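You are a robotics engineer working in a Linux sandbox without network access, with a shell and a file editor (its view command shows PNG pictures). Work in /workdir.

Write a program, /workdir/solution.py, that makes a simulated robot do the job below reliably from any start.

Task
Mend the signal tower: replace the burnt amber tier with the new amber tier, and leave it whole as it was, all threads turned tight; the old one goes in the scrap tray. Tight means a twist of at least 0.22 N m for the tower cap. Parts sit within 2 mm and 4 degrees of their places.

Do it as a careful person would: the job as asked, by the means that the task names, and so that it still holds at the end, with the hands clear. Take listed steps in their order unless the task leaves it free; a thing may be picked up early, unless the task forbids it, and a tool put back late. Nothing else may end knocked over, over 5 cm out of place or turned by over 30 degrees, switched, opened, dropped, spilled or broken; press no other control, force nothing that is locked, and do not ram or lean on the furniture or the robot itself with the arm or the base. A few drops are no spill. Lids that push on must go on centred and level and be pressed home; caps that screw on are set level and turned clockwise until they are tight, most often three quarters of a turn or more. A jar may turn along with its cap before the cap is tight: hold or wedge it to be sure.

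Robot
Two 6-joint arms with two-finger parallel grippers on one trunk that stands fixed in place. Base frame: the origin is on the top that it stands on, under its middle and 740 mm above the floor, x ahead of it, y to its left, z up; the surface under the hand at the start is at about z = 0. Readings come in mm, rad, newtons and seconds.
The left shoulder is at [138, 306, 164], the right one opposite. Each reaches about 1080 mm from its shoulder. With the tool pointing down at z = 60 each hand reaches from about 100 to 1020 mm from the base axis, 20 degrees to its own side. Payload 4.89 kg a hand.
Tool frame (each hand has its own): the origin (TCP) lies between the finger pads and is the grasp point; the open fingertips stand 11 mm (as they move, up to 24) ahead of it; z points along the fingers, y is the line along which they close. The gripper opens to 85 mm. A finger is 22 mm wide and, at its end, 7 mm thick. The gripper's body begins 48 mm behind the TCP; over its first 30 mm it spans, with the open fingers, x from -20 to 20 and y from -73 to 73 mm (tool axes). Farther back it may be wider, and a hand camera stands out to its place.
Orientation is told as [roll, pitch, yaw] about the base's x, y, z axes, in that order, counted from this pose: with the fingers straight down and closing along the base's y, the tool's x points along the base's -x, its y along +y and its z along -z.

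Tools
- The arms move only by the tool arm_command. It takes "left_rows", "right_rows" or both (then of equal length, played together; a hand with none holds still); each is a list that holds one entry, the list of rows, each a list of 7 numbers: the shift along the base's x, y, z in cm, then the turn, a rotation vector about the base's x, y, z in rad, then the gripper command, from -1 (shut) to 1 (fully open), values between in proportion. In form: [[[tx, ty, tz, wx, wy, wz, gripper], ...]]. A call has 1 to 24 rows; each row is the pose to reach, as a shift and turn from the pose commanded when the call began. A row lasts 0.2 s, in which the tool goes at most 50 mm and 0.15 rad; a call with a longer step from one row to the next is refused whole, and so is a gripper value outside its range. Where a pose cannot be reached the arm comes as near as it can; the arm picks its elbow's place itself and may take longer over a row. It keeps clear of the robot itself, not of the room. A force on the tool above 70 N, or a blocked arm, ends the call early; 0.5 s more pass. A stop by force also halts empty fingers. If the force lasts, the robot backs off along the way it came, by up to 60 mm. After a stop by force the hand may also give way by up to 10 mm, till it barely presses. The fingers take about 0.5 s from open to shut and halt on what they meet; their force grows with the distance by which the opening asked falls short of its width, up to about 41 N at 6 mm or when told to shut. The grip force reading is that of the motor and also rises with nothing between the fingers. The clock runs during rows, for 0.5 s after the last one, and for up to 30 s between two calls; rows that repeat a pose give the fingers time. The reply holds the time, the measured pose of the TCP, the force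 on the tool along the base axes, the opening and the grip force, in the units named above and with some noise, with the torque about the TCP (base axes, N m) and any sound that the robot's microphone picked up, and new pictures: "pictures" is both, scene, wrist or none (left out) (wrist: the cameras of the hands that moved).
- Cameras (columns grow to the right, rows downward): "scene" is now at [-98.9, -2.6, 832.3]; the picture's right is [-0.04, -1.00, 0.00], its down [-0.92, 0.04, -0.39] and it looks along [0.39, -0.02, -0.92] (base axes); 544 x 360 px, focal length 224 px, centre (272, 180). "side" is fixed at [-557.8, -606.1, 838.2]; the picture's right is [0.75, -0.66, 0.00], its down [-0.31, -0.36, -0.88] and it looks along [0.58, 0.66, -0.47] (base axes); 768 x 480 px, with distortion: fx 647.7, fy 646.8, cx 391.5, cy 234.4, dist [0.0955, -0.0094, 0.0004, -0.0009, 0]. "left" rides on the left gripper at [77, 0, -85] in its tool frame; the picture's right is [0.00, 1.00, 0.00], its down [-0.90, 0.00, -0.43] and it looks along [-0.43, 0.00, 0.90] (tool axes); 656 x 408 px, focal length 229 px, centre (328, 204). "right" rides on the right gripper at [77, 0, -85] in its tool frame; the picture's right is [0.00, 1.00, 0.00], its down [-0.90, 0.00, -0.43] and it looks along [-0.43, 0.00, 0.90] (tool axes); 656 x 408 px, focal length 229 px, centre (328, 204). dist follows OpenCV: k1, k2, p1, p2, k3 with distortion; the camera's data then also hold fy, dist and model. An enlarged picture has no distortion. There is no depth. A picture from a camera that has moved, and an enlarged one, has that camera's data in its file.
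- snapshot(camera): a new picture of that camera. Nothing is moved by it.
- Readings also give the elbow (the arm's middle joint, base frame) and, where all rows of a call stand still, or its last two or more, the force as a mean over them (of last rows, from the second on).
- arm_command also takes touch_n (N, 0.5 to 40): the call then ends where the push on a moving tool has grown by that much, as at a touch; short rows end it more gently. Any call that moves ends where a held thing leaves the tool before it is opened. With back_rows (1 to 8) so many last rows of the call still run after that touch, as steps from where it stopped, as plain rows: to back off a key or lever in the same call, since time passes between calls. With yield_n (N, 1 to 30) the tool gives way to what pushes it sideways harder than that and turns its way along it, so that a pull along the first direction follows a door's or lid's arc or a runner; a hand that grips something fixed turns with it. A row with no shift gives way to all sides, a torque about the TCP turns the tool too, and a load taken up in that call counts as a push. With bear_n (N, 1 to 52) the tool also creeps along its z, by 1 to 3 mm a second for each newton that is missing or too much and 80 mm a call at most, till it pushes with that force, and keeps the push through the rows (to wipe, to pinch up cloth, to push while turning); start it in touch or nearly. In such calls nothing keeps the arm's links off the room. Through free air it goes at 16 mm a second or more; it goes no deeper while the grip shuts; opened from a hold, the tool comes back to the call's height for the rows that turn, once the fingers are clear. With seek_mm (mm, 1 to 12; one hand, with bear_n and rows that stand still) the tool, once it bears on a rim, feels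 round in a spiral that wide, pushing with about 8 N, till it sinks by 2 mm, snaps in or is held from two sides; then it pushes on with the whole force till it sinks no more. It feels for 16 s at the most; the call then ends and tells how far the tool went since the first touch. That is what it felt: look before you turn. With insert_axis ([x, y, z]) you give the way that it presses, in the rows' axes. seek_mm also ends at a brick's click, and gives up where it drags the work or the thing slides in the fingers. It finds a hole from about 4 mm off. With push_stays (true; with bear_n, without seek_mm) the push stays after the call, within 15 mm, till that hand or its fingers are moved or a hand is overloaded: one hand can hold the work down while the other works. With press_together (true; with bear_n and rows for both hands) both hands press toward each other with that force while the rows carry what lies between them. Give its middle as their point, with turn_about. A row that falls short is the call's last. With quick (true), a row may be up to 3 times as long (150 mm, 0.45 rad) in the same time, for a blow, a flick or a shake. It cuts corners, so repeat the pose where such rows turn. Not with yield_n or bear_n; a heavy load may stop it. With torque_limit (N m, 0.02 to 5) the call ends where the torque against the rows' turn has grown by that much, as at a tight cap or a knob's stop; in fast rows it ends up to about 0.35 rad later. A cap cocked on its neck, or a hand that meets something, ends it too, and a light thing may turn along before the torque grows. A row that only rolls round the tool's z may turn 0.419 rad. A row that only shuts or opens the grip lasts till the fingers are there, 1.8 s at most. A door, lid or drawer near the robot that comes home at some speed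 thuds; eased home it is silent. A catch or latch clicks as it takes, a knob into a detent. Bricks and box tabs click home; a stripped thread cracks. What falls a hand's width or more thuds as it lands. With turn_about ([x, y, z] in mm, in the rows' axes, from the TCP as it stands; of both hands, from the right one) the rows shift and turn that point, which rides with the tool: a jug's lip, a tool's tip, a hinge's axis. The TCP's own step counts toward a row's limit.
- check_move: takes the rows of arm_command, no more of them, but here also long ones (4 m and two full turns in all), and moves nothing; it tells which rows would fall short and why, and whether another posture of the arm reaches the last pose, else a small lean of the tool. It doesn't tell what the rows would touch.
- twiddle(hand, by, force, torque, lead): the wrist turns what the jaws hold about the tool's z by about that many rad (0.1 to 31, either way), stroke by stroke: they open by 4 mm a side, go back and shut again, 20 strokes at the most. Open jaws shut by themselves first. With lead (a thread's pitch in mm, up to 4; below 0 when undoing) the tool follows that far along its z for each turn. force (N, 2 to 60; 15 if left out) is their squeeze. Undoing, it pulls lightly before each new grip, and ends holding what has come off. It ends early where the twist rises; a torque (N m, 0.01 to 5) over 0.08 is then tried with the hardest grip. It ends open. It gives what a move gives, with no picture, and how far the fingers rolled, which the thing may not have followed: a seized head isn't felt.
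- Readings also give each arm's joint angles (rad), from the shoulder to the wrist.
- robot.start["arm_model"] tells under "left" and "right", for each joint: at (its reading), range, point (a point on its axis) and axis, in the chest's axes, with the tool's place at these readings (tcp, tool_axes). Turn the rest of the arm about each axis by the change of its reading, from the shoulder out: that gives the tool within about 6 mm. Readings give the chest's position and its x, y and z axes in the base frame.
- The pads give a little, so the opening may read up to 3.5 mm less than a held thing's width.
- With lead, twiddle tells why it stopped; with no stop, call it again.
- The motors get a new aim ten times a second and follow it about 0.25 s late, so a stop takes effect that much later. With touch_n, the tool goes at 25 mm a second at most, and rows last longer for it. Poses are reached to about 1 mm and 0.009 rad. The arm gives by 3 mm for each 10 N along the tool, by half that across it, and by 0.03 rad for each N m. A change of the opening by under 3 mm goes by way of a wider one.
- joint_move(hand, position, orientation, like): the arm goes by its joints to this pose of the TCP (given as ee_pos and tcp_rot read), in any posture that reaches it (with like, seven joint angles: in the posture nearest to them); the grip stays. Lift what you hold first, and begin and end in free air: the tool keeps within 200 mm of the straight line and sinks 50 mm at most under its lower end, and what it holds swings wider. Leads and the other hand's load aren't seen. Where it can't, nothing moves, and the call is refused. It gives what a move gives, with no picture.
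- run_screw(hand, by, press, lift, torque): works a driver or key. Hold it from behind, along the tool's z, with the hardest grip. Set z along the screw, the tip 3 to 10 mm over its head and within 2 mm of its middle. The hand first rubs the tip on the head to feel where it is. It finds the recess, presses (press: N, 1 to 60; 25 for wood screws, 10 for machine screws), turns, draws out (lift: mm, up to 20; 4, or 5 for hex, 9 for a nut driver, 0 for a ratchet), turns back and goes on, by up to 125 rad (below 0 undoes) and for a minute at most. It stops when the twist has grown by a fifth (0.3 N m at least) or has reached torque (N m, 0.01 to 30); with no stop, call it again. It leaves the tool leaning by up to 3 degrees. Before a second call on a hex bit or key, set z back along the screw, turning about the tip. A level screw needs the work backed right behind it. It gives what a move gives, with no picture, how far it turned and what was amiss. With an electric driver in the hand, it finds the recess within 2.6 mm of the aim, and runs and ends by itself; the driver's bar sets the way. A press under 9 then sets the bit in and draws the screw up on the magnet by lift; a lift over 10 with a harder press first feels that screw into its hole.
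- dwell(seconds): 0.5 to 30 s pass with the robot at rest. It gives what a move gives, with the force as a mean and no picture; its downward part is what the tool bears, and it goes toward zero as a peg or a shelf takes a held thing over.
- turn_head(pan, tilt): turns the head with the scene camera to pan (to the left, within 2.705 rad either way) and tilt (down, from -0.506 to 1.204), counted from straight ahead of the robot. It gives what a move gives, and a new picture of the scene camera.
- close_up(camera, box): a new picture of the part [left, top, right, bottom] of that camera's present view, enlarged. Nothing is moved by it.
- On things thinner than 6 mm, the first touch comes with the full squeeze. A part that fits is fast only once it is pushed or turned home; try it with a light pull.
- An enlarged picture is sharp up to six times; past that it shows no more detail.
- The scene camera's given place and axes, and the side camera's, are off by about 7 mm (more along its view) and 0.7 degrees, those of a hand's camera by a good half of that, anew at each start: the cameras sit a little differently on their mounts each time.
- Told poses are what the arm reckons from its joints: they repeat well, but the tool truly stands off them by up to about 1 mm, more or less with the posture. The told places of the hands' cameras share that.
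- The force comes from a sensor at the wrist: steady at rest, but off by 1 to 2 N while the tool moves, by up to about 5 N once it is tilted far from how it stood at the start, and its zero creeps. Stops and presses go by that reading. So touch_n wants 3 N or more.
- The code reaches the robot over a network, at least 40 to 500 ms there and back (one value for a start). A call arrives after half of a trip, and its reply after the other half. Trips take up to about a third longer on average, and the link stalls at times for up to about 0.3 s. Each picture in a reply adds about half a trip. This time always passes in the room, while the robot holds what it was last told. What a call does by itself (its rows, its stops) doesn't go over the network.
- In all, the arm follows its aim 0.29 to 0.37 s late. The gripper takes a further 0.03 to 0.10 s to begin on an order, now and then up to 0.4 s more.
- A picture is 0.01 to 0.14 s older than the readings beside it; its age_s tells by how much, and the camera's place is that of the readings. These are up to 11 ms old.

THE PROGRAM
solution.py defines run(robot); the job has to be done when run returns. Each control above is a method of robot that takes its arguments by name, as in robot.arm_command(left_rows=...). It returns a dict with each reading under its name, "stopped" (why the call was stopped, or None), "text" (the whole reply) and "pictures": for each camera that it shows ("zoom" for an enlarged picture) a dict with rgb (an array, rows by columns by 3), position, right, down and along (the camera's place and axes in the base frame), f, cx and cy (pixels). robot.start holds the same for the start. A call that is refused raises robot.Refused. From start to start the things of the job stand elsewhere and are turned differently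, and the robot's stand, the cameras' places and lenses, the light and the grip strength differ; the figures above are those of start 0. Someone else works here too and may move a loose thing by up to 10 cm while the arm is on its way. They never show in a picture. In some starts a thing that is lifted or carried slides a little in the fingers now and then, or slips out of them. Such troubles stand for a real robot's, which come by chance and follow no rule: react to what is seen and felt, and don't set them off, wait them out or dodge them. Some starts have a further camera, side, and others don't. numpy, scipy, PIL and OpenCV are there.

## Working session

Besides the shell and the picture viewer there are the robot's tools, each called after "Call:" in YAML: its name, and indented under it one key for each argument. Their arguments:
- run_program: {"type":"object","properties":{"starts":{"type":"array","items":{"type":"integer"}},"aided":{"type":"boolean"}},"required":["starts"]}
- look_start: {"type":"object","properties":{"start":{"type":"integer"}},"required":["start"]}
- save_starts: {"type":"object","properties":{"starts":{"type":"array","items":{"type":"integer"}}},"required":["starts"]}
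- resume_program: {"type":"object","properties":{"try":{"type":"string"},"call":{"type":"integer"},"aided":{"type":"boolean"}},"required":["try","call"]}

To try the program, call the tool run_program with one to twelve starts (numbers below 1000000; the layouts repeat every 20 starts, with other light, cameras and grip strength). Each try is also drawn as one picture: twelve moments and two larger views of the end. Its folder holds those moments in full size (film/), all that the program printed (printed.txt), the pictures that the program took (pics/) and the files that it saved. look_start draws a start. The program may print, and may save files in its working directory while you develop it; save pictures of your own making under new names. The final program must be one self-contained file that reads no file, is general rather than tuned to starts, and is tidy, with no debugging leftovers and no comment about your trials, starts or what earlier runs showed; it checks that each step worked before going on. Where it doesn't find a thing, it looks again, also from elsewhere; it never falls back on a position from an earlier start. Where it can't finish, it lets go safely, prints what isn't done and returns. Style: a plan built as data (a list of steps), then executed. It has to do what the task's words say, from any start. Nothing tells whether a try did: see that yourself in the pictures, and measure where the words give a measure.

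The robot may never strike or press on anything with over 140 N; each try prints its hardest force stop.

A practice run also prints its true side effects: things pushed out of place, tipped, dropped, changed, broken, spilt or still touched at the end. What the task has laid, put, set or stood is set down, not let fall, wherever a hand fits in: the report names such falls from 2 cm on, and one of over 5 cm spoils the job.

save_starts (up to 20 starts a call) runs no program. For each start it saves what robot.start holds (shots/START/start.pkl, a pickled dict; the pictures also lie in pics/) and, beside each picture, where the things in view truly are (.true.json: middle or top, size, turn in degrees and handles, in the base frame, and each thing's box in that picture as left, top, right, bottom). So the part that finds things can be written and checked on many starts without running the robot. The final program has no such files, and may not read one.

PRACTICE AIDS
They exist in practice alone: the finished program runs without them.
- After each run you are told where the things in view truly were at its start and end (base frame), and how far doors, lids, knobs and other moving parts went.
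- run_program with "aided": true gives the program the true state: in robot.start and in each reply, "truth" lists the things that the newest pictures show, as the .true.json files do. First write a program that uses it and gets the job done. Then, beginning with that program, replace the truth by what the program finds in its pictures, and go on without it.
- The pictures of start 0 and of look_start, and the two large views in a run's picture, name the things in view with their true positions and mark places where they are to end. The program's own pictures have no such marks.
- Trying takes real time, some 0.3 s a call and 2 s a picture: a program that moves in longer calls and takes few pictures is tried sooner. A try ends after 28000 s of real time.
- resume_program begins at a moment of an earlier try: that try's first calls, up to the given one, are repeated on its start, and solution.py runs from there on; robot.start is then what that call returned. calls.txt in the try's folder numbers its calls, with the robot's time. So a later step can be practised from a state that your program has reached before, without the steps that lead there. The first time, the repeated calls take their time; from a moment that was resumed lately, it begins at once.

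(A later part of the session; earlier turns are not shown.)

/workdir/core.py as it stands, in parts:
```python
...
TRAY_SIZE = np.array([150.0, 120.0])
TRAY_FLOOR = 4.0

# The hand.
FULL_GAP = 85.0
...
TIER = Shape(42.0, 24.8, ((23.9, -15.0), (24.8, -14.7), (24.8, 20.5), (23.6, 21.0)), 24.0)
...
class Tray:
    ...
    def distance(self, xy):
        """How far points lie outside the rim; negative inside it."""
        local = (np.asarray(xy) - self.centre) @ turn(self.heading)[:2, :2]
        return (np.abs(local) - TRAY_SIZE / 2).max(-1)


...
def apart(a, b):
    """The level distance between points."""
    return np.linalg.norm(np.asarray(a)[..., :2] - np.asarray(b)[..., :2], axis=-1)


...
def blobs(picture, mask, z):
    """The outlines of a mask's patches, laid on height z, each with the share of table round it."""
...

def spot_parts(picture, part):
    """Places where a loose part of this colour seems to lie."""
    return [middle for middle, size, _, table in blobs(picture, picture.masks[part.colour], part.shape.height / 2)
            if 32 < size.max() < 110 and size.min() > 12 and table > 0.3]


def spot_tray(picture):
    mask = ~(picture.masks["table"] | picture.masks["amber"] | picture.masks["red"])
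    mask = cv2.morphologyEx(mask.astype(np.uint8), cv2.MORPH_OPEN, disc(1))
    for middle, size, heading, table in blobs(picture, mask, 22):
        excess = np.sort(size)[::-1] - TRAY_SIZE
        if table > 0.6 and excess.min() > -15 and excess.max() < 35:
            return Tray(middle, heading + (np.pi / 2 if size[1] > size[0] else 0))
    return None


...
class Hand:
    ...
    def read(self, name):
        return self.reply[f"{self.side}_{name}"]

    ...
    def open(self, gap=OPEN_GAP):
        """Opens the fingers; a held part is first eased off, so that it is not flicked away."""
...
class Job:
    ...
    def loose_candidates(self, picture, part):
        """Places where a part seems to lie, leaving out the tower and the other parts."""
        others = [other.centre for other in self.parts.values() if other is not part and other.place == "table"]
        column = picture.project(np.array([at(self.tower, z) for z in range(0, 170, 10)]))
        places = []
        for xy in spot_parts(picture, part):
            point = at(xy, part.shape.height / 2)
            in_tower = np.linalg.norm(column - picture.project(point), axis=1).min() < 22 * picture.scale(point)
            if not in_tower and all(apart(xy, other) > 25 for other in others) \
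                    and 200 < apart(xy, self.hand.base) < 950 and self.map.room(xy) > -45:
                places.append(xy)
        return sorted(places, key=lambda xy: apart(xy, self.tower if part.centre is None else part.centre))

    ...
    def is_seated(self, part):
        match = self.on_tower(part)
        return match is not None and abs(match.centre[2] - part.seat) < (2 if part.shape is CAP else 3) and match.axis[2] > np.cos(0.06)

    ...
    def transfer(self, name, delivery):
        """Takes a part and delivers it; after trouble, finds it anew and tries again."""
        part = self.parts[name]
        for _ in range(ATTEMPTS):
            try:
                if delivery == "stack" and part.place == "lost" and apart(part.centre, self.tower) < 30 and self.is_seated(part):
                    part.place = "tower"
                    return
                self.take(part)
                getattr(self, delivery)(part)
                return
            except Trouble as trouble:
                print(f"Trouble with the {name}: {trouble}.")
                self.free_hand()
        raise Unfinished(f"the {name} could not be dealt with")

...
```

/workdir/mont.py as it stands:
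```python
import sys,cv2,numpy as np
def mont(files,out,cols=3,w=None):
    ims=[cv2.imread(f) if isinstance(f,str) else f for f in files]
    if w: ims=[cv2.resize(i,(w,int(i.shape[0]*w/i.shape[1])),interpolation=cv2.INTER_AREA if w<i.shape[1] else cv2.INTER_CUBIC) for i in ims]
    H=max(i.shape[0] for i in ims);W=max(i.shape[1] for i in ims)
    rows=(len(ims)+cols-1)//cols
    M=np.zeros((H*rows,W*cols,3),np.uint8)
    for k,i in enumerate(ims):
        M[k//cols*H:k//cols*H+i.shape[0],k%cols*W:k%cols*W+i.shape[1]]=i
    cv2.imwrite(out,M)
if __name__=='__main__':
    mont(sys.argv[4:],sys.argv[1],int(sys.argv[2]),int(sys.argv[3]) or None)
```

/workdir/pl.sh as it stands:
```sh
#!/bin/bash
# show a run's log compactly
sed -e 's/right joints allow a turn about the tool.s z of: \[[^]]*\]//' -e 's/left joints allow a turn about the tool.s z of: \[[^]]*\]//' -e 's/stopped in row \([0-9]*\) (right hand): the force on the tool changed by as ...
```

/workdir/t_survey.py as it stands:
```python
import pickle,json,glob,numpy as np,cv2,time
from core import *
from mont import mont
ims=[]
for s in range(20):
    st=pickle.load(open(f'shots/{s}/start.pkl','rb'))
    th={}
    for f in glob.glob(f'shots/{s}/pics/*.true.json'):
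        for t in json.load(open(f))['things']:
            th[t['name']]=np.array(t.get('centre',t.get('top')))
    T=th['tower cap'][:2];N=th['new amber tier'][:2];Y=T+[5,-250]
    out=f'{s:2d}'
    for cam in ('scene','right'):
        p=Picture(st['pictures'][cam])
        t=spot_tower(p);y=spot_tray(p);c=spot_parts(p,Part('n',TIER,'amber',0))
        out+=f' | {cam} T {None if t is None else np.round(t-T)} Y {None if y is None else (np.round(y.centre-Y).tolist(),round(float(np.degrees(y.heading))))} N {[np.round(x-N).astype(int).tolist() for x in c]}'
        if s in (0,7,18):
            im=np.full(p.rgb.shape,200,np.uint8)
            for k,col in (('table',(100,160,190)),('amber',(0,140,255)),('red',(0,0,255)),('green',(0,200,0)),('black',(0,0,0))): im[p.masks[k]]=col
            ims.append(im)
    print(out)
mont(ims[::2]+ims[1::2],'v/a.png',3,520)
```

```bash
cd /workdir; cp core.py core_v1.py; for s in 0 2 3 5 6 7 8 13 15 18; do echo "== $s"; ./pl.sh 011_start$s | grep -E "Trouble|thud|heard|survey|measure_tower|measure_hold|since the first|False|None \(" | cut -c1-200; done
```

```text
== 0
[6 t16] survey  -> None ([260., 172.]), Tray(centre=[280.7, -98.8]), heading=np.float64(1.568930516135187)), [203.5, 275.6,  21. ]), ([275.0, 150.0, 156.0], 0), ([205.0, 266.0, 21.0], 0), [  0.1,   0.
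[14 t30] measure_tower  -> None ([275.4, 149.8]), [-5.6,  0.2,  3. , -0. , -5.2, -0.4]), ([275.0, 150.0, 156.0], 0))
  [74 t241] measure_hold new tier -> -0.002 ('off', [  0.3,  -0.5, -24.2]), 'at', [281.7, 194.6, 189.5]), ([281.0, 195.0, 189.0], 1))
  [89 t272] sight red tier [205.3  49.8] -> False ([205.3,  49.8,  21.4]), [0., 0., 1.]), 'yaw 1.04', ([198.0, 144.0, 21.0], 0))
  [102 t295] measure_hold red tier -> -0.000 ('off', [ -0.8,  -0.7, -25. ]), 'at', [281.6, 194.5, 188.6]), ([281.0, 195.0, 189.0], 0))
      #105 arm_command [276.1 150.5 152.1] F [-3.6, -8.9, 9.7] gap 48.3 the right tool went since the first touch: [0.1, 0.3, 0.1]
  [125 t357] measure_hold cap -> 0.011 ('off', [ -0.5,   0.4, -14.7]), 'at', [301. , 113.2, 176.2]), ([301.0, 113.0, 176.0], 0))
== 2
[6 t19] survey  -> None ([244.,   8.]), Tray(centre=[ 231.8, -252.9]), heading=np.float64(1.5714229967524378)), [236.6,  92. ,  21. ]), ([225.0, 0.0, 156.0], 0), ([236.0, 89.0, 21.0], 0), [  0.1,   0.
[14 t37] measure_tower  -> None ([226.1,   0.6]), [ 0.5,  2.5,  0.9,  1.4, -2.2, -1.8]), ([225.0, 0.0, 156.0], 0))
  [72 t264] measure_hold new tier -> -0.004 ('off', [  1.6,  -0.3, -24.7]), 'at', [249.7,  40.7, 188.7]), ([249.0, 40.0, 189.0], 0))
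  [93 t316] measure_hold red tier -> -0.003 ('off', [ -0.1,  -0.3, -24.8]), 'at', [249.5,  39.4, 188.4]), ([248.0, 39.0, 189.0], 0))
Trouble with the cap: the fingers met something over the cap.
  [124 t387] measure_hold cap -> 0.013 ('off', [ -0.2,   0.5, -15.4]), 'at', [266.6, -18.2, 176.3]), ([266.0, -19.0, 176.0], 0))
== 3
[6 t17] survey  -> None ([240.,  44.]), Tray(centre=[ 227.6, -204.8]), heading=np.float64(1.5718191975554743)), [298.7, 137.1,  21. ]), ([225.0, 50.0, 156.0], 0), ([299.0, 138.0, 21.0], 0), [  0.1,   
[14 t33] measure_tower  -> None ([224.9,  49.9]), [-0. ,  1.6, -0.6, -2.3,  1.2,  1.1]), ([225.0, 50.0, 156.0], 0))
  [72 t239] measure_hold new tier -> -0.005 ('off', [  0.5,   0.2, -24.8]), 'at', [250.6,  87.1, 188.7]), ([251.0, 87.0, 189.0], 0))
  [93 t283] measure_hold red tier -> -0.004 ('off', [ -0.2,   0.2, -25.1]), 'at', [250.2,  87.6, 188.4]), ([251.0, 88.0, 188.0], 0))
  [115 t327] measure_hold cap -> -0.010 ('off', [  0.3,  -0.4, -15.6]), 'at', [266.7,  32.5, 175. ]), ([267.0, 33.0, 175.0], 0))
== 5
[6 t17] survey  -> None ([324., 104.]), Tray(centre=[ 333.2, -155. ]), heading=np.float64(1.5721969591538723)), [267.1, -13.5,  21. ]), ([325.0, 100.0, 156.0], 0), ([266.0, -10.0, 21.0], 0), [  0.1,  
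[14 t35] measure_tower  -> None ([325.7, 100.8]), [ 1.6, -0.3,  0.5, -1.3,  1.1, -0.1]), ([325.0, 100.0, 156.0], 0))
  [72 t259] measure_hold new tier -> -0.003 ('off', [ -0.2,   0.4, -24.8]), 'at', [366.1,  80.5, 189. ]), ([365.0, 80.0, 189.0], 0))
  [93 t305] measure_hold red tier -> -0.005 ('off', [  0.3,   0.6, -24.9]), 'at', [370.5,  93.3, 189.1]), ([370.0, 93.0, 189.0], 0))
  [113 t348] measure_hold cap -> 0.010 ('off', [ -0.2,   0.4, -15. ]), 'at', [369.7,  93.3, 175.1]), ([369.0, 93.0, 175.0], 0))
== 6
[6 t16] survey  -> None ([336., 144.]), Tray(centre=[ 327.6, -104.7]), heading=np.float64(1.5713845309795174)), [277.7,  42.2,  21. ]), ([325.0, 150.0, 156.0], 0), ([280.0, 45.0, 21.0], 0), [  0.2,   
[14 t31] measure_tower  -> None ([324.6, 150. ]), [ 3.3,  2.5, -0.3,  0.3, -3.5, -3.8]), ([325.0, 150.0, 156.0], 0))
  [72 t235] measure_hold new tier -> 0.000 ('off', [ -0.2,   0.1, -25. ]), 'at', [351.7, 185.8, 188.7]), ([352.0, 186.0, 189.0], 0))
  [93 t277] measure_hold red tier -> -0.002 ('off', [ -0.3,  -0.3, -25.5]), 'at', [351.5, 185.6, 189.1]), ([352.0, 186.0, 190.0], 0))
  [115 t318] measure_hold cap -> 0.013 ('off', [  0. ,  -0.5, -14.9]), 'at', [369.3, 144. , 176. ]), ([370.0, 144.0, 176.0], 0))
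== 7
[6 t17] survey  -> None ([272.,   4.]), Tray(centre=[ 284.6, -259.2]), heading=np.float64(1.5705170943546019)), [211.2, 202.7,  21. ]), ([275.0, 0.0, 156.0], 0), ([210.0, 211.0, 21.0], 0), [  0.2,   0
[14 t33] measure_tower  -> None ([275.5,   0.2]), [ 3.9,  3.6, -5.1,  4.3,  4.1,  1.2]), ([275.0, 0.0, 156.0], 0))
  [72 t245] measure_hold new tier -> 0.001 ('off', [  0.4,   0.3, -24.9]), 'at', [320.6,  -3.3, 189.3]), ([320.0, -4.0, 190.0], 1))
  [91 t284] measure_hold red tier -> -0.002 ('off', [ -0.7,   0.3, -25.6]), 'at', [319.8,  -3.4, 188.9]), ([319.0, -4.0, 189.0], 0))
  [111 t322] measure_hold cap -> 0.000 ('off', [ -0.2,   0.5, -15.2]), 'at', [320.2,  -3.2, 175.4]), ([320.0, -3.0, 176.0], 0))
== 8
[6 t15] survey  -> None ([336.,  48.]), Tray(centre=[ 332.3, -201.8]), heading=np.float64(1.5694530283410606)), [482.1, 239.7,  21. ]), ([325.0, 50.0, 156.0], 0), ([485.0, 244.0, 21.0], 0), [  0.1,   
[14 t29] measure_tower  -> None ([324.7,  50.7]), [ 2.4,  1.2, -9.4, -3.9,  3.6,  1.2]), ([325.0, 50.0, 156.0], 0))
  [72 t231] measure_hold new tier -> 0.000 ('off', [ -0.3,   0.1, -25. ]), 'at', [354.9,  17.3, 189.2]), ([355.0, 17.0, 190.0], 0))
  [94 t273] measure_hold red tier -> -0.002 ('off', [ -0.8,   0.4, -25.6]), 'at', [367.7,  40.4, 188.2]), ([368.0, 40.0, 189.0], 0))
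  [114 t308] measure_hold cap -> 0.013 ('off', [ -0.5,   0.4, -15.3]), 'at', [368.1,  40.5, 175.5]), ([369.0, 40.0, 176.0], 0))
== 13
[6 t18] survey  -> None ([324.,   8.]), Tray(centre=[ 335.9, -254.3]), heading=np.float64(1.5716639238206522)), [439.6,  -0.7,  21. ]), ([325.0, 0.0, 156.0], 0), ([430.0, -2.0, 21.0], 0), [  0.1,   0.
[14 t36] measure_tower  -> None ([324.3,  -0.3]), [-2.4, -2.8, -0.6,  3.1, -1.1,  0.4]), ([325.0, 0.0, 156.0], 0))
  [71 t252] measure_hold new tier -> 0.002 ('off', [  0. ,  -0.1, -25. ]), 'at', [369.6,  -0.8, 188.1]), ([370.0, -1.0, 189.0], 0))
  [89 t292] measure_hold red tier -> -0.005 ('off', [ -0.6,  -0.1, -25.7]), 'at', [369.5,  -1.2, 188.6]), ([370.0, -1.0, 189.0], 0))
  [108 t332] measure_hold cap -> 0.007 ('off', [ -0.2,   0.1, -15. ]), 'at', [368.8,  -0.9, 176.2]), ([370.0, -1.0, 176.0], 0))
== 15
[6 t17] survey  -> None ([336.,  76.]), Tray(centre=[ 327.9, -152.7]), heading=np.float64(1.5690643399799635)), [266.4, 175.7,  21. ]), ([325.0, 100.0, 156.0], 0), ([270.0, 175.0, 21.0], 0), [  0.1,  
[14 t34] measure_tower  -> None ([324.7,  99.6]), [-0. ,  5.7,  0.6,  3. , -1. , -2.4]), ([325.0, 100.0, 156.0], 0))
  [72 t254] measure_hold new tier -> -0.004 ('off', [ -0. ,  -0.7, -25.5]), 'at', [369.8,  97.4, 188.5]), ([370.0, 98.0, 189.0], 0))
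  [91 t295] measure_hold red tier -> -0.012 ('off', [  0.1,  -0.5, -30.3]), 'at', [370.2,  97.5, 184.2]), ([370.0, 98.0, 184.0], 1))
  [111 t336] measure_hold cap -> 0.007 ('off', [-0.1, -0.9, -9. ]), 'at', [369.4,  97.5, 182.8]), ([370.0, 98.0, 183.0], 0))
== 18
[7 t18] survey  -> None ([264., 104.]), Tray(centre=[ 285.3, -151.5]), heading=np.float64(1.5711772790501348)), [137. , 113.3,  21. ]), ([275.0, 100.0, 156.0], 0), ([136.0, 112.0, 21.0], 0), [  0.1,  
[15 t32] measure_tower  -> None ([275.5, 100.6]), [-1.1, -1.1, -2.6, -1.5, -3.4, -0.9]), ([275.0, 100.0, 156.0], 0))
  [72 t231] measure_hold new tier -> 0.001 ('off', [ -0.6,   0.7, -25.1]), 'at', [319.9,  96.7, 189.4]), ([319.0, 96.0, 189.0], 0))
  [91 t266] measure_hold red tier -> 0.001 ('off', [  0. ,   0.6, -24.7]), 'at', [320.7,  96.3, 188.9]), ([320.0, 96.0, 189.0], 0))
  [111 t301] measure_hold cap -> -0.019 ('off', [ -0.1,   0.5, -11.9]), 'at', [320.3,  96.5, 179.4]), ([320.0, 96.0, 180.0], 0))
```

```bash
cd /workdir && ./pl.sh 011_start2 | sed -n '/transfer cap screw_on/,/lower_on_rod/p'; ./pl.sh 011_start0 | sed -n '/transfer red tier stack/,/transfer cap/p'; grep -h "TOUCH" <(for s in 0 2 3 5 6 7 8 13 15 18; do ./pl.sh 011_start$s; done) | awk '{print $1,$3,$4,$5,$6,$7,$8,$9,$10}' | head -70
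```

```text
[104 t344] transfer cap screw_on
  [108 t351] sight cap [335.1 -79.9] -> True ([336.3, -79.7,   8.3]), [0., 0., 1.]), 'yaw 0.00', ([335.0, -80.0, 8.0], 0))
  [108 t351] grasp cap [336.3 -79.7  23. ] 0.004
      #110 arm_command [336.8 -79.3  29.3] F [0.4, 0.2, 0.9] gap 72.9 TOUCH row 16
Trouble with the cap: the fingers met something over the cap.
  [110 t358] free_hand 
  [117 t372] sight cap [370.3 -33.8] -> True ([371.6, -34. ,   8.2]), [0., 0., 1.]), 'yaw 0.26', ([371.0, -35.0, 8.0], 0))
  [117 t372] grasp cap [371.6 -34.   23. ] 0.258
  [124 t387] measure_hold cap -> 0.013 ('off', [ -0.2,   0.5, -15.4]), 'at', [266.6, -18.2, 176.3]), ([266.0, -19.0, 176.0], 0))
  [125 t390] lower_on_rod cap 159.000 0.000
[85 t267] transfer red tier stack
  [89 t272] sight red tier [205.3  49.8] -> False ([205.3,  49.8,  21.4]), [0., 0., 1.]), 'yaw 1.04', ([198.0, 144.0, 21.0], 0))
  [95 t281] sight red tier [197.2 143. ] -> True ([197.9, 143.4,  21.4]), [0., 0., 1.]), 'yaw -0.00', ([198.0, 144.0, 21.0], 0))
  [95 t281] grasp red tier [197.9 143.4  45.5] -0.002
  [102 t295] measure_hold red tier -> -0.000 ('off', [ -0.8,  -0.7, -25. ]), 'at', [281.6, 194.5, 188.6]), ([281.0, 195.0, 189.0], 0))
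  [103 t299] lower_on_rod red tier 127.000 0.000
      #104 arm_command [276.3 150.2 199.4] F [-0.2, -0.1, -0.3] gap 48.3 TOUCH row 19
      #105 arm_command [276.1 150.5 152.1] F [-3.6, -8.9, 9.7] gap 48.3 the right tool went since the first touch: [0.1, 0.3, 0.1]
      #106 arm_command [276.  150.3 152.1] F [0.7, -3.5, 2.9] gap 48.3 TOUCH row 4
  [113 t335] on_tower red tier -> Match([275.8 150.2 127.3] ax [  0.  -1. 100.] ov 0.93 n 546) ([275.0, 150.0, 127.0], 0)
[113 t335] transfer cap screw_on
#30 [430.3 -19.8 24.6] F [0.0, 0.2, 0.7] gap
#44 [205.3 49.9 45.7] F [0.0, 0.8, 0.9] gap
#59 [281.7 -99.4 53.5] F [0.1, 0.7, 0.8] gap
#78 [275.3 150.4 115.6] F [-0.6, 0.2, 1.5] gap
#104 [276.3 150.2 199.4] F [-0.2, -0.1, -0.3] gap
#106 [276. 150.3 152.1] F [0.7, -3.5, 2.9] gap
#127 [275.8 149.7 174.7] F [-0.8, 0.4, 1.2] gap
#29 [336.6 -79.9 25.1] F [0.4, 0.5, 1.0] gap
#42 [340.3 65.4 49.1] F [0.6, 0.3, 0.9] gap
#57 [ 232.7 -249.5 49.2] F [0.7, 0.3, 1.2]
#76 [224.2 0.9 115.7] F [0.5, 0.2, 1.0] gap
#97 [226.3 0.7 151.9] F [0.5, 0.3, 1.2] gap
#110 [336.8 -79.3 29.3] F [0.4, 0.2, 0.9] gap
#126 [225.8 0.2 174.8] F [0.1, 0.3, 1.0] gap
#29 [325.3 -39.6 25.3] F [0.0, -0.2, 0.5] gap
#42 [205.3 195.2 45.4] F [0.1, -0.5, 0.9] gap
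#57 [ 231.3 -199.7 49.1] F [0.1, -0.5, 0.0]
#76 [224.8 49.7 115.7] F [0.1, -0.2, 0.7] gap
#97 [225.3 49.8 151.9] F [0.2, -0.2, 0.4] gap
#117 [224.7 49.9 174. ] F [-0.4, -0.6, 0.8]
#29 [240.9 205. 25.6] F [0.0, 0.0, 0.9] gap
#42 [460.3 115.2 45.5] F [0.3, 0.5, 0.5] gap
#57 [ 334.1 -149. 49.2] F [0.0, 0.3, 0.3]
#76 [325.8 100.4 115.8] F [-0.1, 0.6, 0.4] gap
#97 [325.8 100.5 152.2] F [0.1, 0.1, 0.4] gap
#115 [325.6 100.3 174.2] F [-0.3, -0.5, -0.2] gap
#29 [440.3 79.9 24.9] F [0.3, -0.1, 1.3] gap
#42 [220. 235. 45.] F [0.4, 0.5, 1.5] gap
#57 [332.1 -99.6 49.9] F [0.4, -0.3, 1.1] gap
#76 [324.8 149.7 115.5] F [0.4, 0.2, 1.7] gap
#97 [325.1 150.1 152.3] F [0.3, 0.1, 1.5] gap
#117 [324.8 150.3 174.5] F [0.6, 0.7, 1.0] gap
#29 [381.7 -85. 24.9] F [0.1, 0.1, 0.9] gap
#42 [300.2 135.1 49.6] F [0.0, -0.1, 0.8] gap
#57 [ 282.7 -250.4 48.9] F [0.0, 0.1, 0.6]
#76 [274.8 -0. 115.6] F [-0.1, -0.1, 1.0] gap
#95 [276.4 0.2 152. ] F [-0.4, 0.3, 0.8]
#113 [275.7 -0. 174.2] F [1.0, 0.7, 0.5] gap
#29 [430.4 135.2 24.3] F [0.5, -0.2, 1.3] gap
#42 [454.8 14.8 45.8] F [0.4, 0.1, 1.6] gap
#57 [ 332.6 -198.5 49. ] F [0.9, -0.1,
#76 [324.9 50.5 115.6] F [0.4, 1.0, 0.5] gap
#98 [325.7 50.2 151.8] F [0.7, 0.2, 1.4] gap
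#116 [324.9 49.8 174. ] F [0.3, 0.0, 0.8]
#28 [240.1 105.1 25. ] F [0.4, -0.2, 0.5]
#41 [360.2 130.1 45.2] F [0.2, 0.3, 0.0] gap
#56 [ 332.1 -250. 49. ] F [0.7, -0.9,
#75 [324.9 0.3 115.6] F [0.2, 0.0, 0.6] gap
#93 [324.4 -0.4 152. ] F [0.4, -0.4, 0.4]
#110 [324.3 -0. 174.1] F [0.4, 0.2, -0.1] gap
#29 [430.3 15.6 25.7] F [0.3, 0.2, 0.4] gap
#42 [215.1 20. 45.6] F [0.2, 0.2, 0.4] gap
#57 [ 332.3 -149.3 49.6] F [0.1, 0.3, 0.4]
#76 [325.2 100.2 116.2] F [-0.1, 0.3, 0.6] gap
#95 [324.8 100.2 157.1] F [0.3, 0.2, 0.8] gap
#113 [325. 99.9 167.9] F [0.0, -0.3, 0.2] gap
#30 [380.6 15.7 24.7] F [-0.1, -0.4, -0.1] gap
#43 [235. 230. 45.5] F [0.5, -0.4, 0.4] gap
#58 [ 282.3 -149.2 49.4] F [-0.2, 0.1, 0.5]
#76 [275.9 100.1 116. ] F [0.4, -0.5, 0.7]
#95 [275.6 100.3 151.9] F [0.3, -0.7, 1.3] gap
#113 [275.7 100.2 170.5] F [1.4, -1.0, -0.5] gap
```

View /workdir/runs/011_start2/film.png

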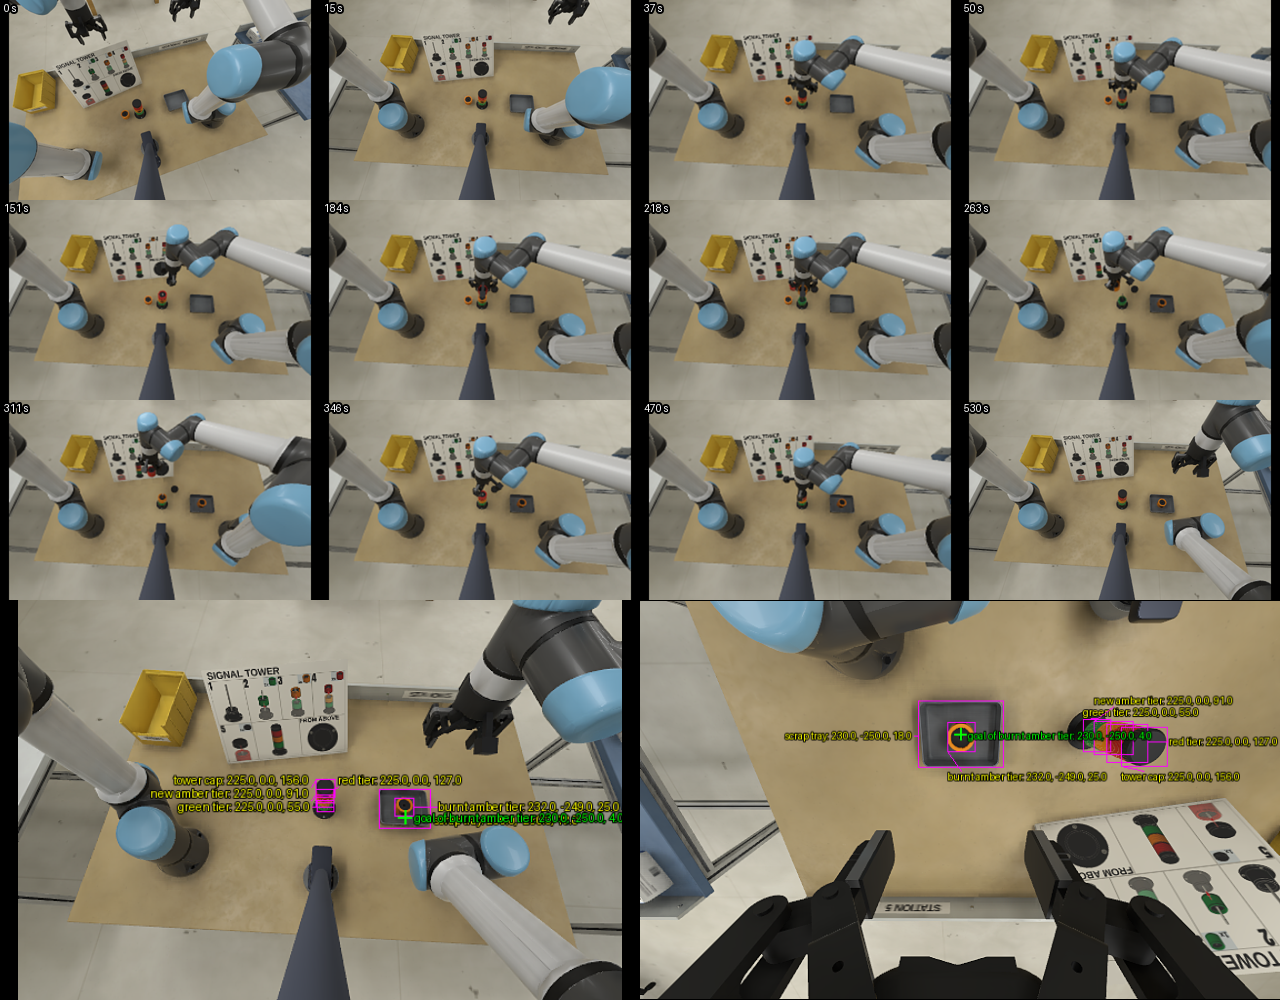

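```bash
cd /workdir && python3 - <<'EOF'
s=open('core.py').read()
def rep(a,b):
    global s
    assert s.count(a)==1,(s.count(a),a)
    s=s.replace(a,b)
rep("TRAY_FLOOR = 4.0\n","TRAY_FLOOR = 4.0\nTRAY_RIM = 35.0\n")
rep("blobs(picture, mask, 22)","blobs(picture, mask, TRAY_RIM)")
rep('''def spot_parts(picture, part):
    """Places where a loose part of this colour seems to lie."""
    return [middle for middle, size, _, table in blobs(picture, picture.masks[part.colour], part.shape.height / 2)
            if 32 < size.max() < 110 and size.min() > 12 and table > 0.3]
''','''def spot_parts(picture, part, tray):
    """Places on the table or in the tray where a loose part of this colour seems to lie."""
    return [middle for middle, size, _, table in blobs(picture, picture.masks[part.colour], part.shape.height / 2)
            if 32 < size.max() < 110 and size.min() > 12 and (table > 0.3 or tray and tray.distance(middle) < 0)]
''')
rep("for xy in spot_parts(picture, part):","for xy in spot_parts(picture, part, self.tray):")
rep('''                if delivery == "stack" and part.place == "lost" and apart(part.centre, self.tower) < 30 and self.is_seated(part):
                    part.place = "tower"
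                    return
''','')
open('core.py','w').write(s)
EOF
sed -i "s/spot_parts(p,Part('n',TIER,'amber',0))/spot_parts(p,Part('n',TIER,'amber',0),None)/" t_survey.py; python3 t_survey.py | cut -c1-230
cat > inject.py <<'EOF'


# ======================= practice-only fault injection =======================
_INJ = {"count": None, "rng": None, "done": 0, "job": None}
_P, _MAX = 0.5, 3
_take_hold = Job.take_hold


def _armed(self, part):
    _take_hold(self, part)
    rng = _INJ["rng"]
    _INJ["job"] = self
    _INJ["count"] = None
    if part.axis[2] > 0.7 and not _INJ.get("last") == part.name and _INJ["done"] < _MAX and rng.random() < _P:
        on_rod = apart(part.centre, self.tower) < 10 and part.shape is TIER
        _INJ["count"] = int(rng.integers(12, 36) if on_rod else rng.integers(1, 20))
        _INJ["last"] = part.name


Job.take_hold = _armed


class _Dropper:
    def __init__(self, robot):
        self._r = robot
        self.start = robot.start
        self.Refused = robot.Refused
        _INJ["rng"] = np.random.default_rng(int(abs(robot.start["pictures"]["scene"]["position"][0]) * 10) + SEED)

    def __getattr__(self, name):
        return getattr(self._r, name)

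    def arm_command(self, **kw):
        rows = kw.get("right_rows", [None])[0]
        if rows and _INJ["count"] is not None:
            if rows[0][6] > -0.99:
                _INJ["count"] = None
            elif _INJ["count"] >= len(rows):
                _INJ["count"] -= len(rows)
            else:
                k = _INJ["count"]
                _INJ["count"] = None
                _INJ["done"] += 1
                rows = [list(r) for r in (rows + [rows[-1]] * 2)[:min(k + 3, 24)]]
                for r in rows[k:]:
                    r[6] = 0.6
                r = self._r.arm_command(right_rows=[rows])
                r = self._r.arm_command(right_rows=[[[0, 0, 0, 0, 0, 0, -1]] * 3])
                print("   INJECTED DROP", _INJ["job"].held.name, "near", r["right_ee_pos"])
                r = dict(r)
                r["stopped"] = "the held thing left the tool"
                return r
        return self._r.arm_command(**kw)


_run2 = run
SEED = 0


def run(robot):
    _run2(_Dropper(robot))
EOF
cat core.py tail.py inject.py > solution.py && python3 -c "import solution"
```

```text
 0 | scene T [-11.  18.] Y ([-17.0, 22.0], 87) N [[-22, 8], [74, -85], [1133, -617], [1155, -3]] | right T None Y None N []
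 1 | scene T [5. 8.] Y ([7.0, 9.0], 91) N [[9, 10]] | right T None Y None N []
 2 | scene T [23. -4.] Y None N [[28, -3], [232, 440]] | right T None Y None N []
 3 | scene T [15. -6.] Y ([14.0, -7.0], 90) N [[22, -5]] | right T None Y None N [[991, -136], [999, -597], [16, 0]]
 4 | scene T [-9.  4.] Y ([-9.0, 6.0], 90) N [[-5, 1], [221, -148]] | right T None Y None N []
 5 | scene T [3. 0.] Y ([-4.0, 8.0], 88) N [[2, 8], [82, 124], [279, 661]] | right T [ 3. -4.] Y ([1.0, -1.0], 90) N [[61, 118], [-1, 0]]
 6 | scene T [ 7. -2.] Y ([4.0, -1.0], 89) N [[10, 0], [75, 113], [1586, -435]] | right T [-1. -2.] Y ([-3.0, 0.0], 90) N [[40, 116], [-3, 1]]
 7 | scene T [1. 0.] Y ([-2.0, 2.0], 90) N [[-10, 6], [82, -206]] | right T None Y None N []
 8 | scene T [11. -6.] Y ([8.0, 0.0], 89) N [[-127, -191], [20, 2], [940, -690]] | right T [ 3. -6.] Y ([1.0, 0.0], 90) N [[-2, -6], [-159, -202]]
 9 | scene T [-15. -16.] Y ([-12.0, -16.0], 89) N [[-124, -97], [-14, -12], [97, 421]] | right T None Y None N [[-1, 5]]
10 | scene T [  9. -10.] Y ([10.0, -7.0], 90) N [[14, -9], [115, -56]] | right T None Y None N []
11 | scene T [-1.  4.] Y ([-4.0, 19.0], 90) N [[-61, -240], [3, 13]] | right T [11. -4.] Y None N [[-2, -12]]
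12 | scene T [-15.   4.] Y None N [[-77, 125], [-14, 9]] | right T None Y None N [[3, 0]]
13 | scene T [-1. -4.] Y ([-3.0, 3.0], 91) N [[-85, 7], [15, -5]] | right T [7. 4.] Y ([5.0, 2.0], 90) N [[7, 4], [-105, 37]]
14 | scene T [-13.   2.] Y ([-23.0, 5.0], 89) N [[-11, 3], [316, 548], [121, -43], [347, 478]] | right T [15. -2.] Y None N []
15 | scene T [  7. -24.] Y ([6.0, -24.0], 90) N [[11, -19], [84, -92], [1163, -615]] | right T [-1.  0.] Y ([-2.0, 1.0], 90) N [[48, -65]]
16 | scene T [-5.  2.] Y ([-9.0, 12.0], 90) N [[-12, 3], [78, -80]] | right T None Y None N [[62, -52]]
17 | scene T [-11.   8.] Y ([-13.0, 11.0], 91) N [[-61, -207], [-8, 9]] | right T None Y None N [[4, -8]]
18 | scene T [-11.   4.] Y ([-13.0, 5.0], 90) N [[-9, 3], [145, -2]] | right T None Y None N []
19 | scene T [ 5. -4.] Y ([1.0, 4.0], 91) N [[-10, -14], [116, -240], [320, 282]] | right T None Y None N []
```

Call:
run_program:
  starts: [9,10,11,12,14,16,17,19]
  aided: true

```text
start 9: the program ran to its end; ended at 636 s after 196 calls; force stops 1, the hardest at 70 N; side effects: none; picture: runs/012_start9/film.png
truly, at the start (base frame, mm): green tier middle [275.0, 100.0, 55.0], turned -90.0 degrees; new amber tier middle [401.0, 186.0, 21.0], turned -132.0 degrees; red tier middle [275.0, 100.0, 127.0], turned -90.0 degrees; tower cap middle [275.0, 100.0, 156.0], turned -90.0 degrees; burnt amber tier middle [275.0, 100.0, 91.0], turned -90.0 degrees; scrap tray top [280.0, -150.0, 4.0], turned -90.0 degrees; leaflet middle [608.0, 293.0, 133.0], turned -86.0 degrees; parts bin middle [600.0, 690.0, 63.0], turned -92.0 degrees
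truly, at the end (base frame, mm): green tier middle [275.0, 100.0, 55.0], turned -90.0 degrees; new amber tier middle [275.0, 100.0, 91.0], turned 144.0 degrees; red tier middle [275.0, 100.0, 127.0], turned 150.0 degrees; tower cap middle [275.0, 100.0, 156.0], turned 51.0 degrees; burnt amber tier middle [280.0, -150.0, 25.0], turned -90.0 degrees; scrap tray top [280.0, -150.0, 4.0], turned -90.0 degrees; scrap tray middle [280.0, -150.0, 18.0], turned -90.0 degrees
-0.5] gap 72.6 stops so far: 1, the hardest at 70 N
      #188 arm_command [275.8 101.  217.6] F [-0.2, 0.0, -0.4] gap 72.6 stops so far: 1, the hardest at 70 N
      #189 arm_command [274.8 101.  216.5] F [-0.4, 0.0, -0.4] gap 72.6 stops so far: 1, the hardest at 70 N
  [190 t628] on_tower cap -> Match([275.3 100.6 156. ] ax [ -0.  -0. 100.] ov 0.97 n 279) ([275.0, 100.0, 156.0], 0)
The cap bears a twist of 0.47 N m.
[190 t628] inspect 
      #191 arm_command [274.9 100.7 250.5] F [0.1, 0.5, -0.8] gap 72.6 stops so far: 1, the hardest at 70 N
      #192 arm_command [ 279.8 -149.4  249.9] F [-0.3, 0.2, 0.2] gap 72.6 stops so far: 1, the hardest at 70 N
  [193 t633] lies_in_tray burnt tier -> True (Tray(centre=array([ 280. , -149.3]), heading=np.float64(1.564140954072734)), ([280.0, -150.0, 25.0], 0))
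      #194 arm_command [ 280.2 -149.4  380.2] F [-0.3, 0.6, -0.1] gap 72.6 stops so far: 1, the hardest at 70 N
The tower is mended and the burnt tier is in the scrap tray.
end 194 636.1

start 10: the program ran to its end; ended at 495 s after 161 calls; force stops 0; side effects: none; picture: runs/012_start10/film.png
truly, at the start (base frame, mm): green tier middle [275.0, 50.0, 55.0], turned -90.0 degrees; new amber tier middle [189.0, 103.0, 21.0], turned -60.0 degrees; red tier middle [275.0, 50.0, 127.0], turned -90.0 degrees; tower cap middle [275.0, 50.0, 156.0], turned -90.0 degrees; burnt amber tier middle [275.0, 50.0, 91.0], turned -90.0 degrees; scrap tray top [280.0, -200.0, 4.0], turned -90.0 degrees; leaflet middle [486.0, 315.0, 133.0], turned -105.0 degrees; scrap tray middle [280.0, -200.0, 18.0], turned -90.0 degrees
truly, at the end (base frame, mm): green tier middle [275.0, 50.0, 55.0], turned -90.0 degrees; new amber tier middle [275.0, 50.0, 91.0], turned -59.0 degrees; red tier middle [275.0, 50.0, 127.0], turned -90.0 degrees; tower cap middle [275.0, 50.0, 156.0], turned -133.0 degrees; burnt amber tier middle [280.0, -200.0, 25.0], turned -90.0 degrees; scrap tray top [280.0, -200.0, 4.0], turned -90.0 degrees; scrap tray middle [280.0, -200.0, 18.0], turned -90.0 degrees
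50.0, 176.0], 0))
  [137 t366] lower_on_rod cap 159.000 0.000
      #138 arm_command [275.3  50.1 174.2] F [0.3, 0.1, 0.5] gap 49.7 stopped in row 20 (right hand): the force on the tool changed by as much as was asked; the commanded pose now lies on the row's line, as far along as the tool got
      #143 twiddle [274.8  50.  173.2] F [0.2, 0.0, -0.4] gap 73.6 fingers rolled: 15.882 | strokes: 6
      #144 twiddle [275.1  50.2 173.7] F [0.1, 0.2, -0.2] gap 72.9 fingers rolled: 1.78 | strokes: 3 | stopped: the twist at the wrist rose to the torque asked for
  [150 t481] prove_twist cap -> 0.400 
  [155 t488] on_tower cap -> Match([274.8  50.2 156.1] ax [ -1.   0. 100.] ov 0.97 n 282) ([275.0, 50.0, 156.0], 0)
The cap bears a twist of 0.40 N m.
[155 t488] inspect 
  [158 t492] lies_in_tray burnt tier -> True (Tray(centre=array([ 279.6, -200.3]), heading=np.float64(1.5653142096909685)), ([280.0, -200.0, 25.0], 0))
The tower is mended and the burnt tier is in the scrap tray.
end 159 494.6

start 11: the program ran to its end; ended at 534 s after 179 calls; force stops 0; side effects: none; picture: runs/012_start11/film.png
truly, at the start (base frame, mm): green tier middle [325.0, 0.0, 55.0], turned -90.0 degrees; new amber tier middle [407.0, 255.0, 21.0], turned -147.0 degrees; red tier middle [325.0, 0.0, 127.0], turned -90.0 degrees; tower cap middle [325.0, 0.0, 156.0], turned -90.0 degrees; burnt amber tier middle [325.0, 0.0, 91.0], turned -90.0 degrees; scrap tray top [330.0, -250.0, 4.0], turned -90.0 degrees; scrap tray middle [330.0, -250.0, 18.0], turned -90.0 degrees; leaflet middle [616.0, 253.0, 133.0], turned -96.0 degrees
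truly, at the end (base frame, mm): green tier middle [325.0, 0.0, 55.0], turned -90.0 degrees; new amber tier middle [325.0, 0.0, 91.0], turned -172.0 degrees; red tier middle [324.0, 0.0, 127.0], turned -89.0 degrees; tower cap middle [325.0, 0.0, 156.0], turned 56.0 degrees; burnt amber tier middle [330.0, -251.0, 25.0], turned -90.0 degrees; scrap tray top [330.0, -250.0, 4.0], turned -90.0 degrees; scrap tray middle [330.0, -250.0, 18.0], turned -90.0 degrees
2.0, 176.0], 0))
  [154 t402] lower_on_rod cap 159.000 0.000
      #155 arm_command [324.2   0.1 174.5] F [0.0, -0.4, 0.4] gap 49.6 stopped in row 19 (right hand): the force on the tool changed by as much as was asked; the commanded pose now lies on the row's line, as far along as the tool got
      #160 twiddle [324.7  -0.3 172.7] F [0.3, -0.8, 0.2] gap 73.2 fingers rolled: 16.057 | strokes: 6
      #161 twiddle [325.1  -0.2 172.9] F [0.5, -0.7, 0.3] gap 73.2 fingers rolled: 1.361 | strokes: 3 | stopped: the twist at the wrist rose to the torque asked for
  [167 t521] prove_twist cap -> 0.550 
  [172 t528] on_tower cap -> Match([324.   -0.8 156. ] ax [ -1.   0. 100.] ov 0.97 n 275) ([325.0, 0.0, 156.0], 0)
The cap bears a twist of 0.55 N m.
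[172 t528] inspect 
  [175 t532] lies_in_tray burnt tier -> True (Tray(centre=array([ 329.1, -250.9]), heading=np.float64(1.5664975853213452)), ([330.0, -251.0, 25.0], 0))
The tower is mended and the burnt tier is in the scrap tray.
end 176 533.9

start 12: the program ran to its end; ended at 520 s after 181 calls; force stops 0; side effects: none; picture: runs/012_start12/film.png
truly, at the start (base frame, mm): green tier middle [275.0, 0.0, 55.0], turned -90.0 degrees; new amber tier middle [352.0, -116.0, 21.0], turned -105.0 degrees; red tier middle [275.0, 0.0, 127.0], turned -90.0 degrees; tower cap middle [275.0, 0.0, 156.0], turned -90.0 degrees; burnt amber tier middle [275.0, 0.0, 91.0], turned -90.0 degrees; scrap tray top [280.0, -250.0, 4.0], turned -90.0 degrees; leaflet middle [557.0, 189.0, 133.0], turned -77.0 degrees
truly, at the end (base frame, mm): green tier middle [275.0, 0.0, 55.0], turned -90.0 degrees; new amber tier middle [275.0, 0.0, 91.0], turned -180.0 degrees; red tier middle [275.0, 0.0, 127.0], turned -33.0 degrees; tower cap middle [275.0, 0.0, 156.0], turned 40.0 degrees; burnt amber tier middle [280.0, -250.0, 25.0], turned -90.0 degrees; scrap tray top [280.0, -250.0, 4.0], turned -90.0 degrees; scrap tray middle [280.0, -250.0, 18.0], turned -90.0 degrees
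-17.0, 176.0], 0))
  [156 t394] lower_on_rod cap 159.000 0.000
      #157 arm_command [274.5  -0.2 173.7] F [0.4, 0.2, 0.2] gap 49.9 stopped in row 19 (right hand): the force on the tool changed by as much as was asked; the commanded pose now lies on the row's line, as far along as the tool got
      #162 twiddle [274.   -0.5 172.4] F [0.6, -0.5, -0.1] gap 73.7 fingers rolled: 15.882 | strokes: 6
      #163 twiddle [274.   -0.2 172.3] F [0.3, 0.2, 0.1] gap 73.7 fingers rolled: 1.833 | strokes: 3 | stopped: the twist at the wrist rose to the torque asked for
  [169 t506] prove_twist cap -> 0.590 
  [174 t514] on_tower cap -> Match([274.2   0.  156. ] ax [  1.   0. 100.] ov 0.97 n 274) ([275.0, 0.0, 156.0], 0)
The cap bears a twist of 0.59 N m.
[174 t514] inspect 
  [177 t518] lies_in_tray burnt tier -> True (Tray(centre=array([ 278.2, -250.1]), heading=np.float64(1.565874006152103)), ([280.0, -250.0, 25.0], 0))
The tower is mended and the burnt tier is in the scrap tray.
end 178 520.0

start 14: the program ran to its end; ended at 528 s after 184 calls; force stops 0; side effects: none; picture: runs/012_start14/film.png
truly, at the start (base frame, mm): green tier middle [325.0, -50.0, 55.0], turned -90.0 degrees; new amber tier middle [209.0, -6.0, 21.0], turned 15.0 degrees; red tier middle [325.0, -50.0, 127.0], turned -90.0 degrees; tower cap middle [325.0, -50.0, 156.0], turned -90.0 degrees; burnt amber tier middle [325.0, -50.0, 91.0], turned -90.0 degrees; scrap tray top [330.0, -300.0, 4.0], turned -90.0 degrees; leaflet middle [571.0, 139.0, 133.0], turned -97.0 degrees; scrap tray middle [330.0, -300.0, 18.0], turned -90.0 degrees
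truly, at the end (base frame, mm): green tier middle [324.0, -50.0, 55.0], turned -90.0 degrees; new amber tier middle [415.0, -51.0, 25.0], turned -2.0 degrees; red tier middle [211.0, -125.0, 21.0], turned -90.0 degrees; tower cap middle [325.0, 85.0, 8.0], turned 14.0 degrees; burnt amber tier middle [330.0, -300.0, 25.0], turned 176.0 degrees; scrap tray top [330.0, -300.0, 4.0], turned -90.0 degrees; leaflet middle [571.0, 139.0, 133.0], turned -97.0 degrees; scrap tray middle [330.0, -300.0, 18.0], turned -90.0 degrees
 80.4 stopped in row 8 (right hand): the force on the tool changed by as much as was asked; the commanded pose now lies on the row's line, as far along as the tool got
Trouble with the new tier: the fingers met something over the new tier.
  [164 t489] free_hand 
  [173 t506] sight new tier [416.9 -49.3] -> True (array([414.6, -50.5,  24.8]), array([0., 1., 0.]), 'yaw 0.78', ([415.0, -51.0, 25.0], 90))
  [173 t506] turn_over new tier
    [174 t510] grasp new tier [414.6 -50.5  32.8] -0.031
      #179 arm_command [415.  -50.3  68.4] F [1.7, -0.2, 0.1] gap 80.4 stopped in row 9 (right hand): the force on the tool changed by as much as was asked; the commanded pose now lies on the row's line, as far along as the tool got
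Trouble with the new tier: the fingers met something over the new tier.
  [179 t523] free_hand 
Stopped: the new tier could not be dealt with.
Not done: transfer new tier stack; transfer red tier stack; transfer cap screw_on; inspect.
[180 t526] free_hand 
end 181 527.6

start 16: the program ran to its end; ended at 448 s after 201 calls; force stops 0; side effects: none; picture: runs/012_start16/film.png
truly, at the start (base frame, mm): green tier middle [325.0, 50.0, 55.0], turned -90.0 degrees; new amber tier middle [261.0, 139.0, 21.0], turned -138.0 degrees; red tier middle [325.0, 50.0, 127.0], turned -90.0 degrees; tower cap middle [325.0, 50.0, 156.0], turned -90.0 degrees; burnt amber tier middle [325.0, 50.0, 91.0], turned -90.0 degrees; scrap tray top [330.0, -200.0, 4.0], turned -90.0 degrees; leaflet middle [545.0, 253.0, 133.0], turned -84.0 degrees; scrap tray middle [330.0, -200.0, 18.0], turned -90.0 degrees
truly, at the end (base frame, mm): green tier middle [325.0, 50.0, 55.0], turned -89.0 degrees; new amber tier middle [325.0, 50.0, 91.0], turned -122.0 degrees; red tier middle [325.0, 50.0, 127.0], turned -90.0 degrees; tower cap middle [353.0, 20.0, 25.0], turned 64.0 degrees; burnt amber tier middle [331.0, -200.0, 25.0], turned -90.0 degrees; scrap tray top [330.0, -200.0, 4.0], turned -90.0 degrees; leaflet middle [545.0, 253.0, 133.0], turned -84.0 degrees
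440] free_hand 
      #192 arm_command [164.3 356.5 248.7] F [0.2, -0.4, 0.0] gap 72.0 right hand out of reach, approached as far as the arm can: row 1 (row 1: the arm would meet the other arm; short by 26.0 mm and 0.0 rad)
Trouble with the cap: the arm could not reach its aim.
  [192 t442] free_hand 
      #194 arm_command [164.3 356.5 248.7] F [0.1, -0.1, -0.3] gap 72.0 right hand out of reach, approached as far as the arm can: row 1 (row 1: the arm would meet the other arm; short by 26.0 mm and 0.0 rad)
Trouble with the cap: the arm could not reach its aim.
  [194 t444] free_hand 
      #196 arm_command [164.3 356.5 248.7] F [0.1, -0.1, -0.4] gap 72.0 right hand out of reach, approached as far as the arm can: row 1 (row 1: the arm would meet the other arm; short by 26.0 mm and 0.0 rad)
Trouble with the cap: the arm could not reach its aim.
  [196 t446] free_hand 
Stopped: the cap could not be dealt with.
Not done: transfer cap screw_on; inspect.
[197 t447] free_hand 
end 198 448.0

start 17: the program ran to its end; ended at 511 s after 180 calls; force stops 0; side effects: none; picture: runs/012_start17/film.png
truly, at the start (base frame, mm): green tier middle [275.0, 0.0, 55.0], turned -90.0 degrees; new amber tier middle [341.0, 215.0, 21.0], turned -53.0 degrees; red tier middle [275.0, 0.0, 127.0], turned -90.0 degrees; tower cap middle [275.0, 0.0, 156.0], turned -90.0 degrees; burnt amber tier middle [275.0, 0.0, 91.0], turned -90.0 degrees; scrap tray top [280.0, -250.0, 4.0], turned -90.0 degrees; leaflet middle [565.0, 248.0, 133.0], turned -103.0 degrees
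truly, at the end (base frame, mm): green tier middle [275.0, 0.0, 55.0], turned -90.0 degrees; new amber tier middle [275.0, 0.0, 91.0], turned -39.0 degrees; red tier middle [275.0, 0.0, 127.0], turned -90.0 degrees; tower cap middle [275.0, 0.0, 156.0], turned 58.0 degrees; burnt amber tier middle [280.0, -250.0, 25.0], turned -90.0 degrees; scrap tray top [280.0, -250.0, 4.0], turned -90.0 degrees; scrap tray middle [280.0, -250.0, 18.0], turned -90.0 degrees
4.0, 176.0], 0))
  [157 t387] lower_on_rod cap 159.000 0.021
      #158 arm_command [275.8   0.1 174.7] F [0.0, -0.2, 0.5] gap 49.5 stopped in row 20 (right hand): the force on the tool changed by as much as was asked; the commanded pose now lies on the row's line, as far along as the tool got
      #163 twiddle [275.    0.5 172.5] F [0.7, -0.5, 0.1] gap 73.2 fingers rolled: 15.882 | strokes: 6
      #164 twiddle [275.7   0.6 172.7] F [0.1, -0.5, 0.0] gap 73.2 fingers rolled: 1.815 | strokes: 3 | stopped: the twist at the wrist rose to the torque asked for
  [170 t498] prove_twist cap -> 0.400 
  [175 t505] on_tower cap -> Match([274.9  -0.4 155.8] ax [ -0.   0. 100.] ov 0.97 n 264) ([275.0, 0.0, 156.0], 0)
The cap bears a twist of 0.40 N m.
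[175 t505] inspect 
  [178 t509] lies_in_tray burnt tier -> True (Tray(centre=array([ 280.1, -250.7]), heading=np.float64(1.5685287782847486)), ([280.0, -250.0, 25.0], 0))
The tower is mended and the burnt tier is in the scrap tray.
end 179 511.2

start 19: the program ran to its end; ended at 270 s after 72 calls; force stops 0; side effects: none; picture: runs/012_start19/film.png
truly, at the start (base frame, mm): green tier middle [275.0, 0.0, 55.0], turned -90.0 degrees; new amber tier middle [178.0, 239.0, 21.0], turned -64.0 degrees; red tier middle [275.0, 0.0, 127.0], turned -90.0 degrees; tower cap middle [275.0, 0.0, 156.0], turned -90.0 degrees; burnt amber tier middle [275.0, 0.0, 91.0], turned -90.0 degrees; scrap tray top [280.0, -250.0, 4.0], turned -90.0 degrees; leaflet middle [557.0, 193.0, 133.0], turned -78.0 degrees
truly, at the end (base frame, mm): green tier middle [275.0, 0.0, 55.0], turned -90.0 degrees; new amber tier middle [178.0, 239.0, 21.0], turned -64.0 degrees; red tier middle [275.0, 0.0, 127.0], turned -90.0 degrees; tower cap middle [275.0, 0.0, 159.0], turned -72.0 degrees; burnt amber tier middle [275.0, 0.0, 91.0], turned -90.0 degrees; scrap tray top [280.0, -250.0, 4.0], turned -90.0 degrees; scrap tray middle [280.0, -250.0, 18.0], turned -90.0 degrees; leaflet middle [557.0, 193.0, 133.0], turned -78.0 degrees
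215] free_hand 
  [56 t222] on_tower cap -> Match([275.   -0.8 158.8] ax [ -1.   0. 100.] ov 0.97 n 264) ([275.0, 0.0, 159.0], 0)
      #60 twiddle [275.4  -0.5 171.8] F [0.5, -0.1, -0.2] gap 73.6 fingers rolled: -0.471 | strokes: 2 | stopped: it turns too hard, or the strokes slip, at about 1.30 N m
Trouble with the cap: the cap did not come off its thread.
  [60 t241] free_hand 
  [65 t248] on_tower cap -> Match([275.2  -0.6 158.8] ax [ -1.   0. 100.] ov 0.97 n 252) ([275.0, 0.0, 159.0], 0)
      #69 twiddle [275.8  -0.4 171.5] F [0.1, -0.2, 0.1] gap 73.6 fingers rolled: -0.454 | strokes: 2 | stopped: it turns too hard, or the strokes slip, at about 1.31 N m
Trouble with the cap: the cap did not come off its thread.
  [69 t267] free_hand 
Stopped: the cap could not be dealt with.
Not done: transfer cap lay_aside; transfer red tier lay_aside; transfer burnt tier scrap; transfer new tier stack; transfer red tier stack; transfer cap screw_on; inspect.
[70 t269] free_hand 
end 71 270.2
```

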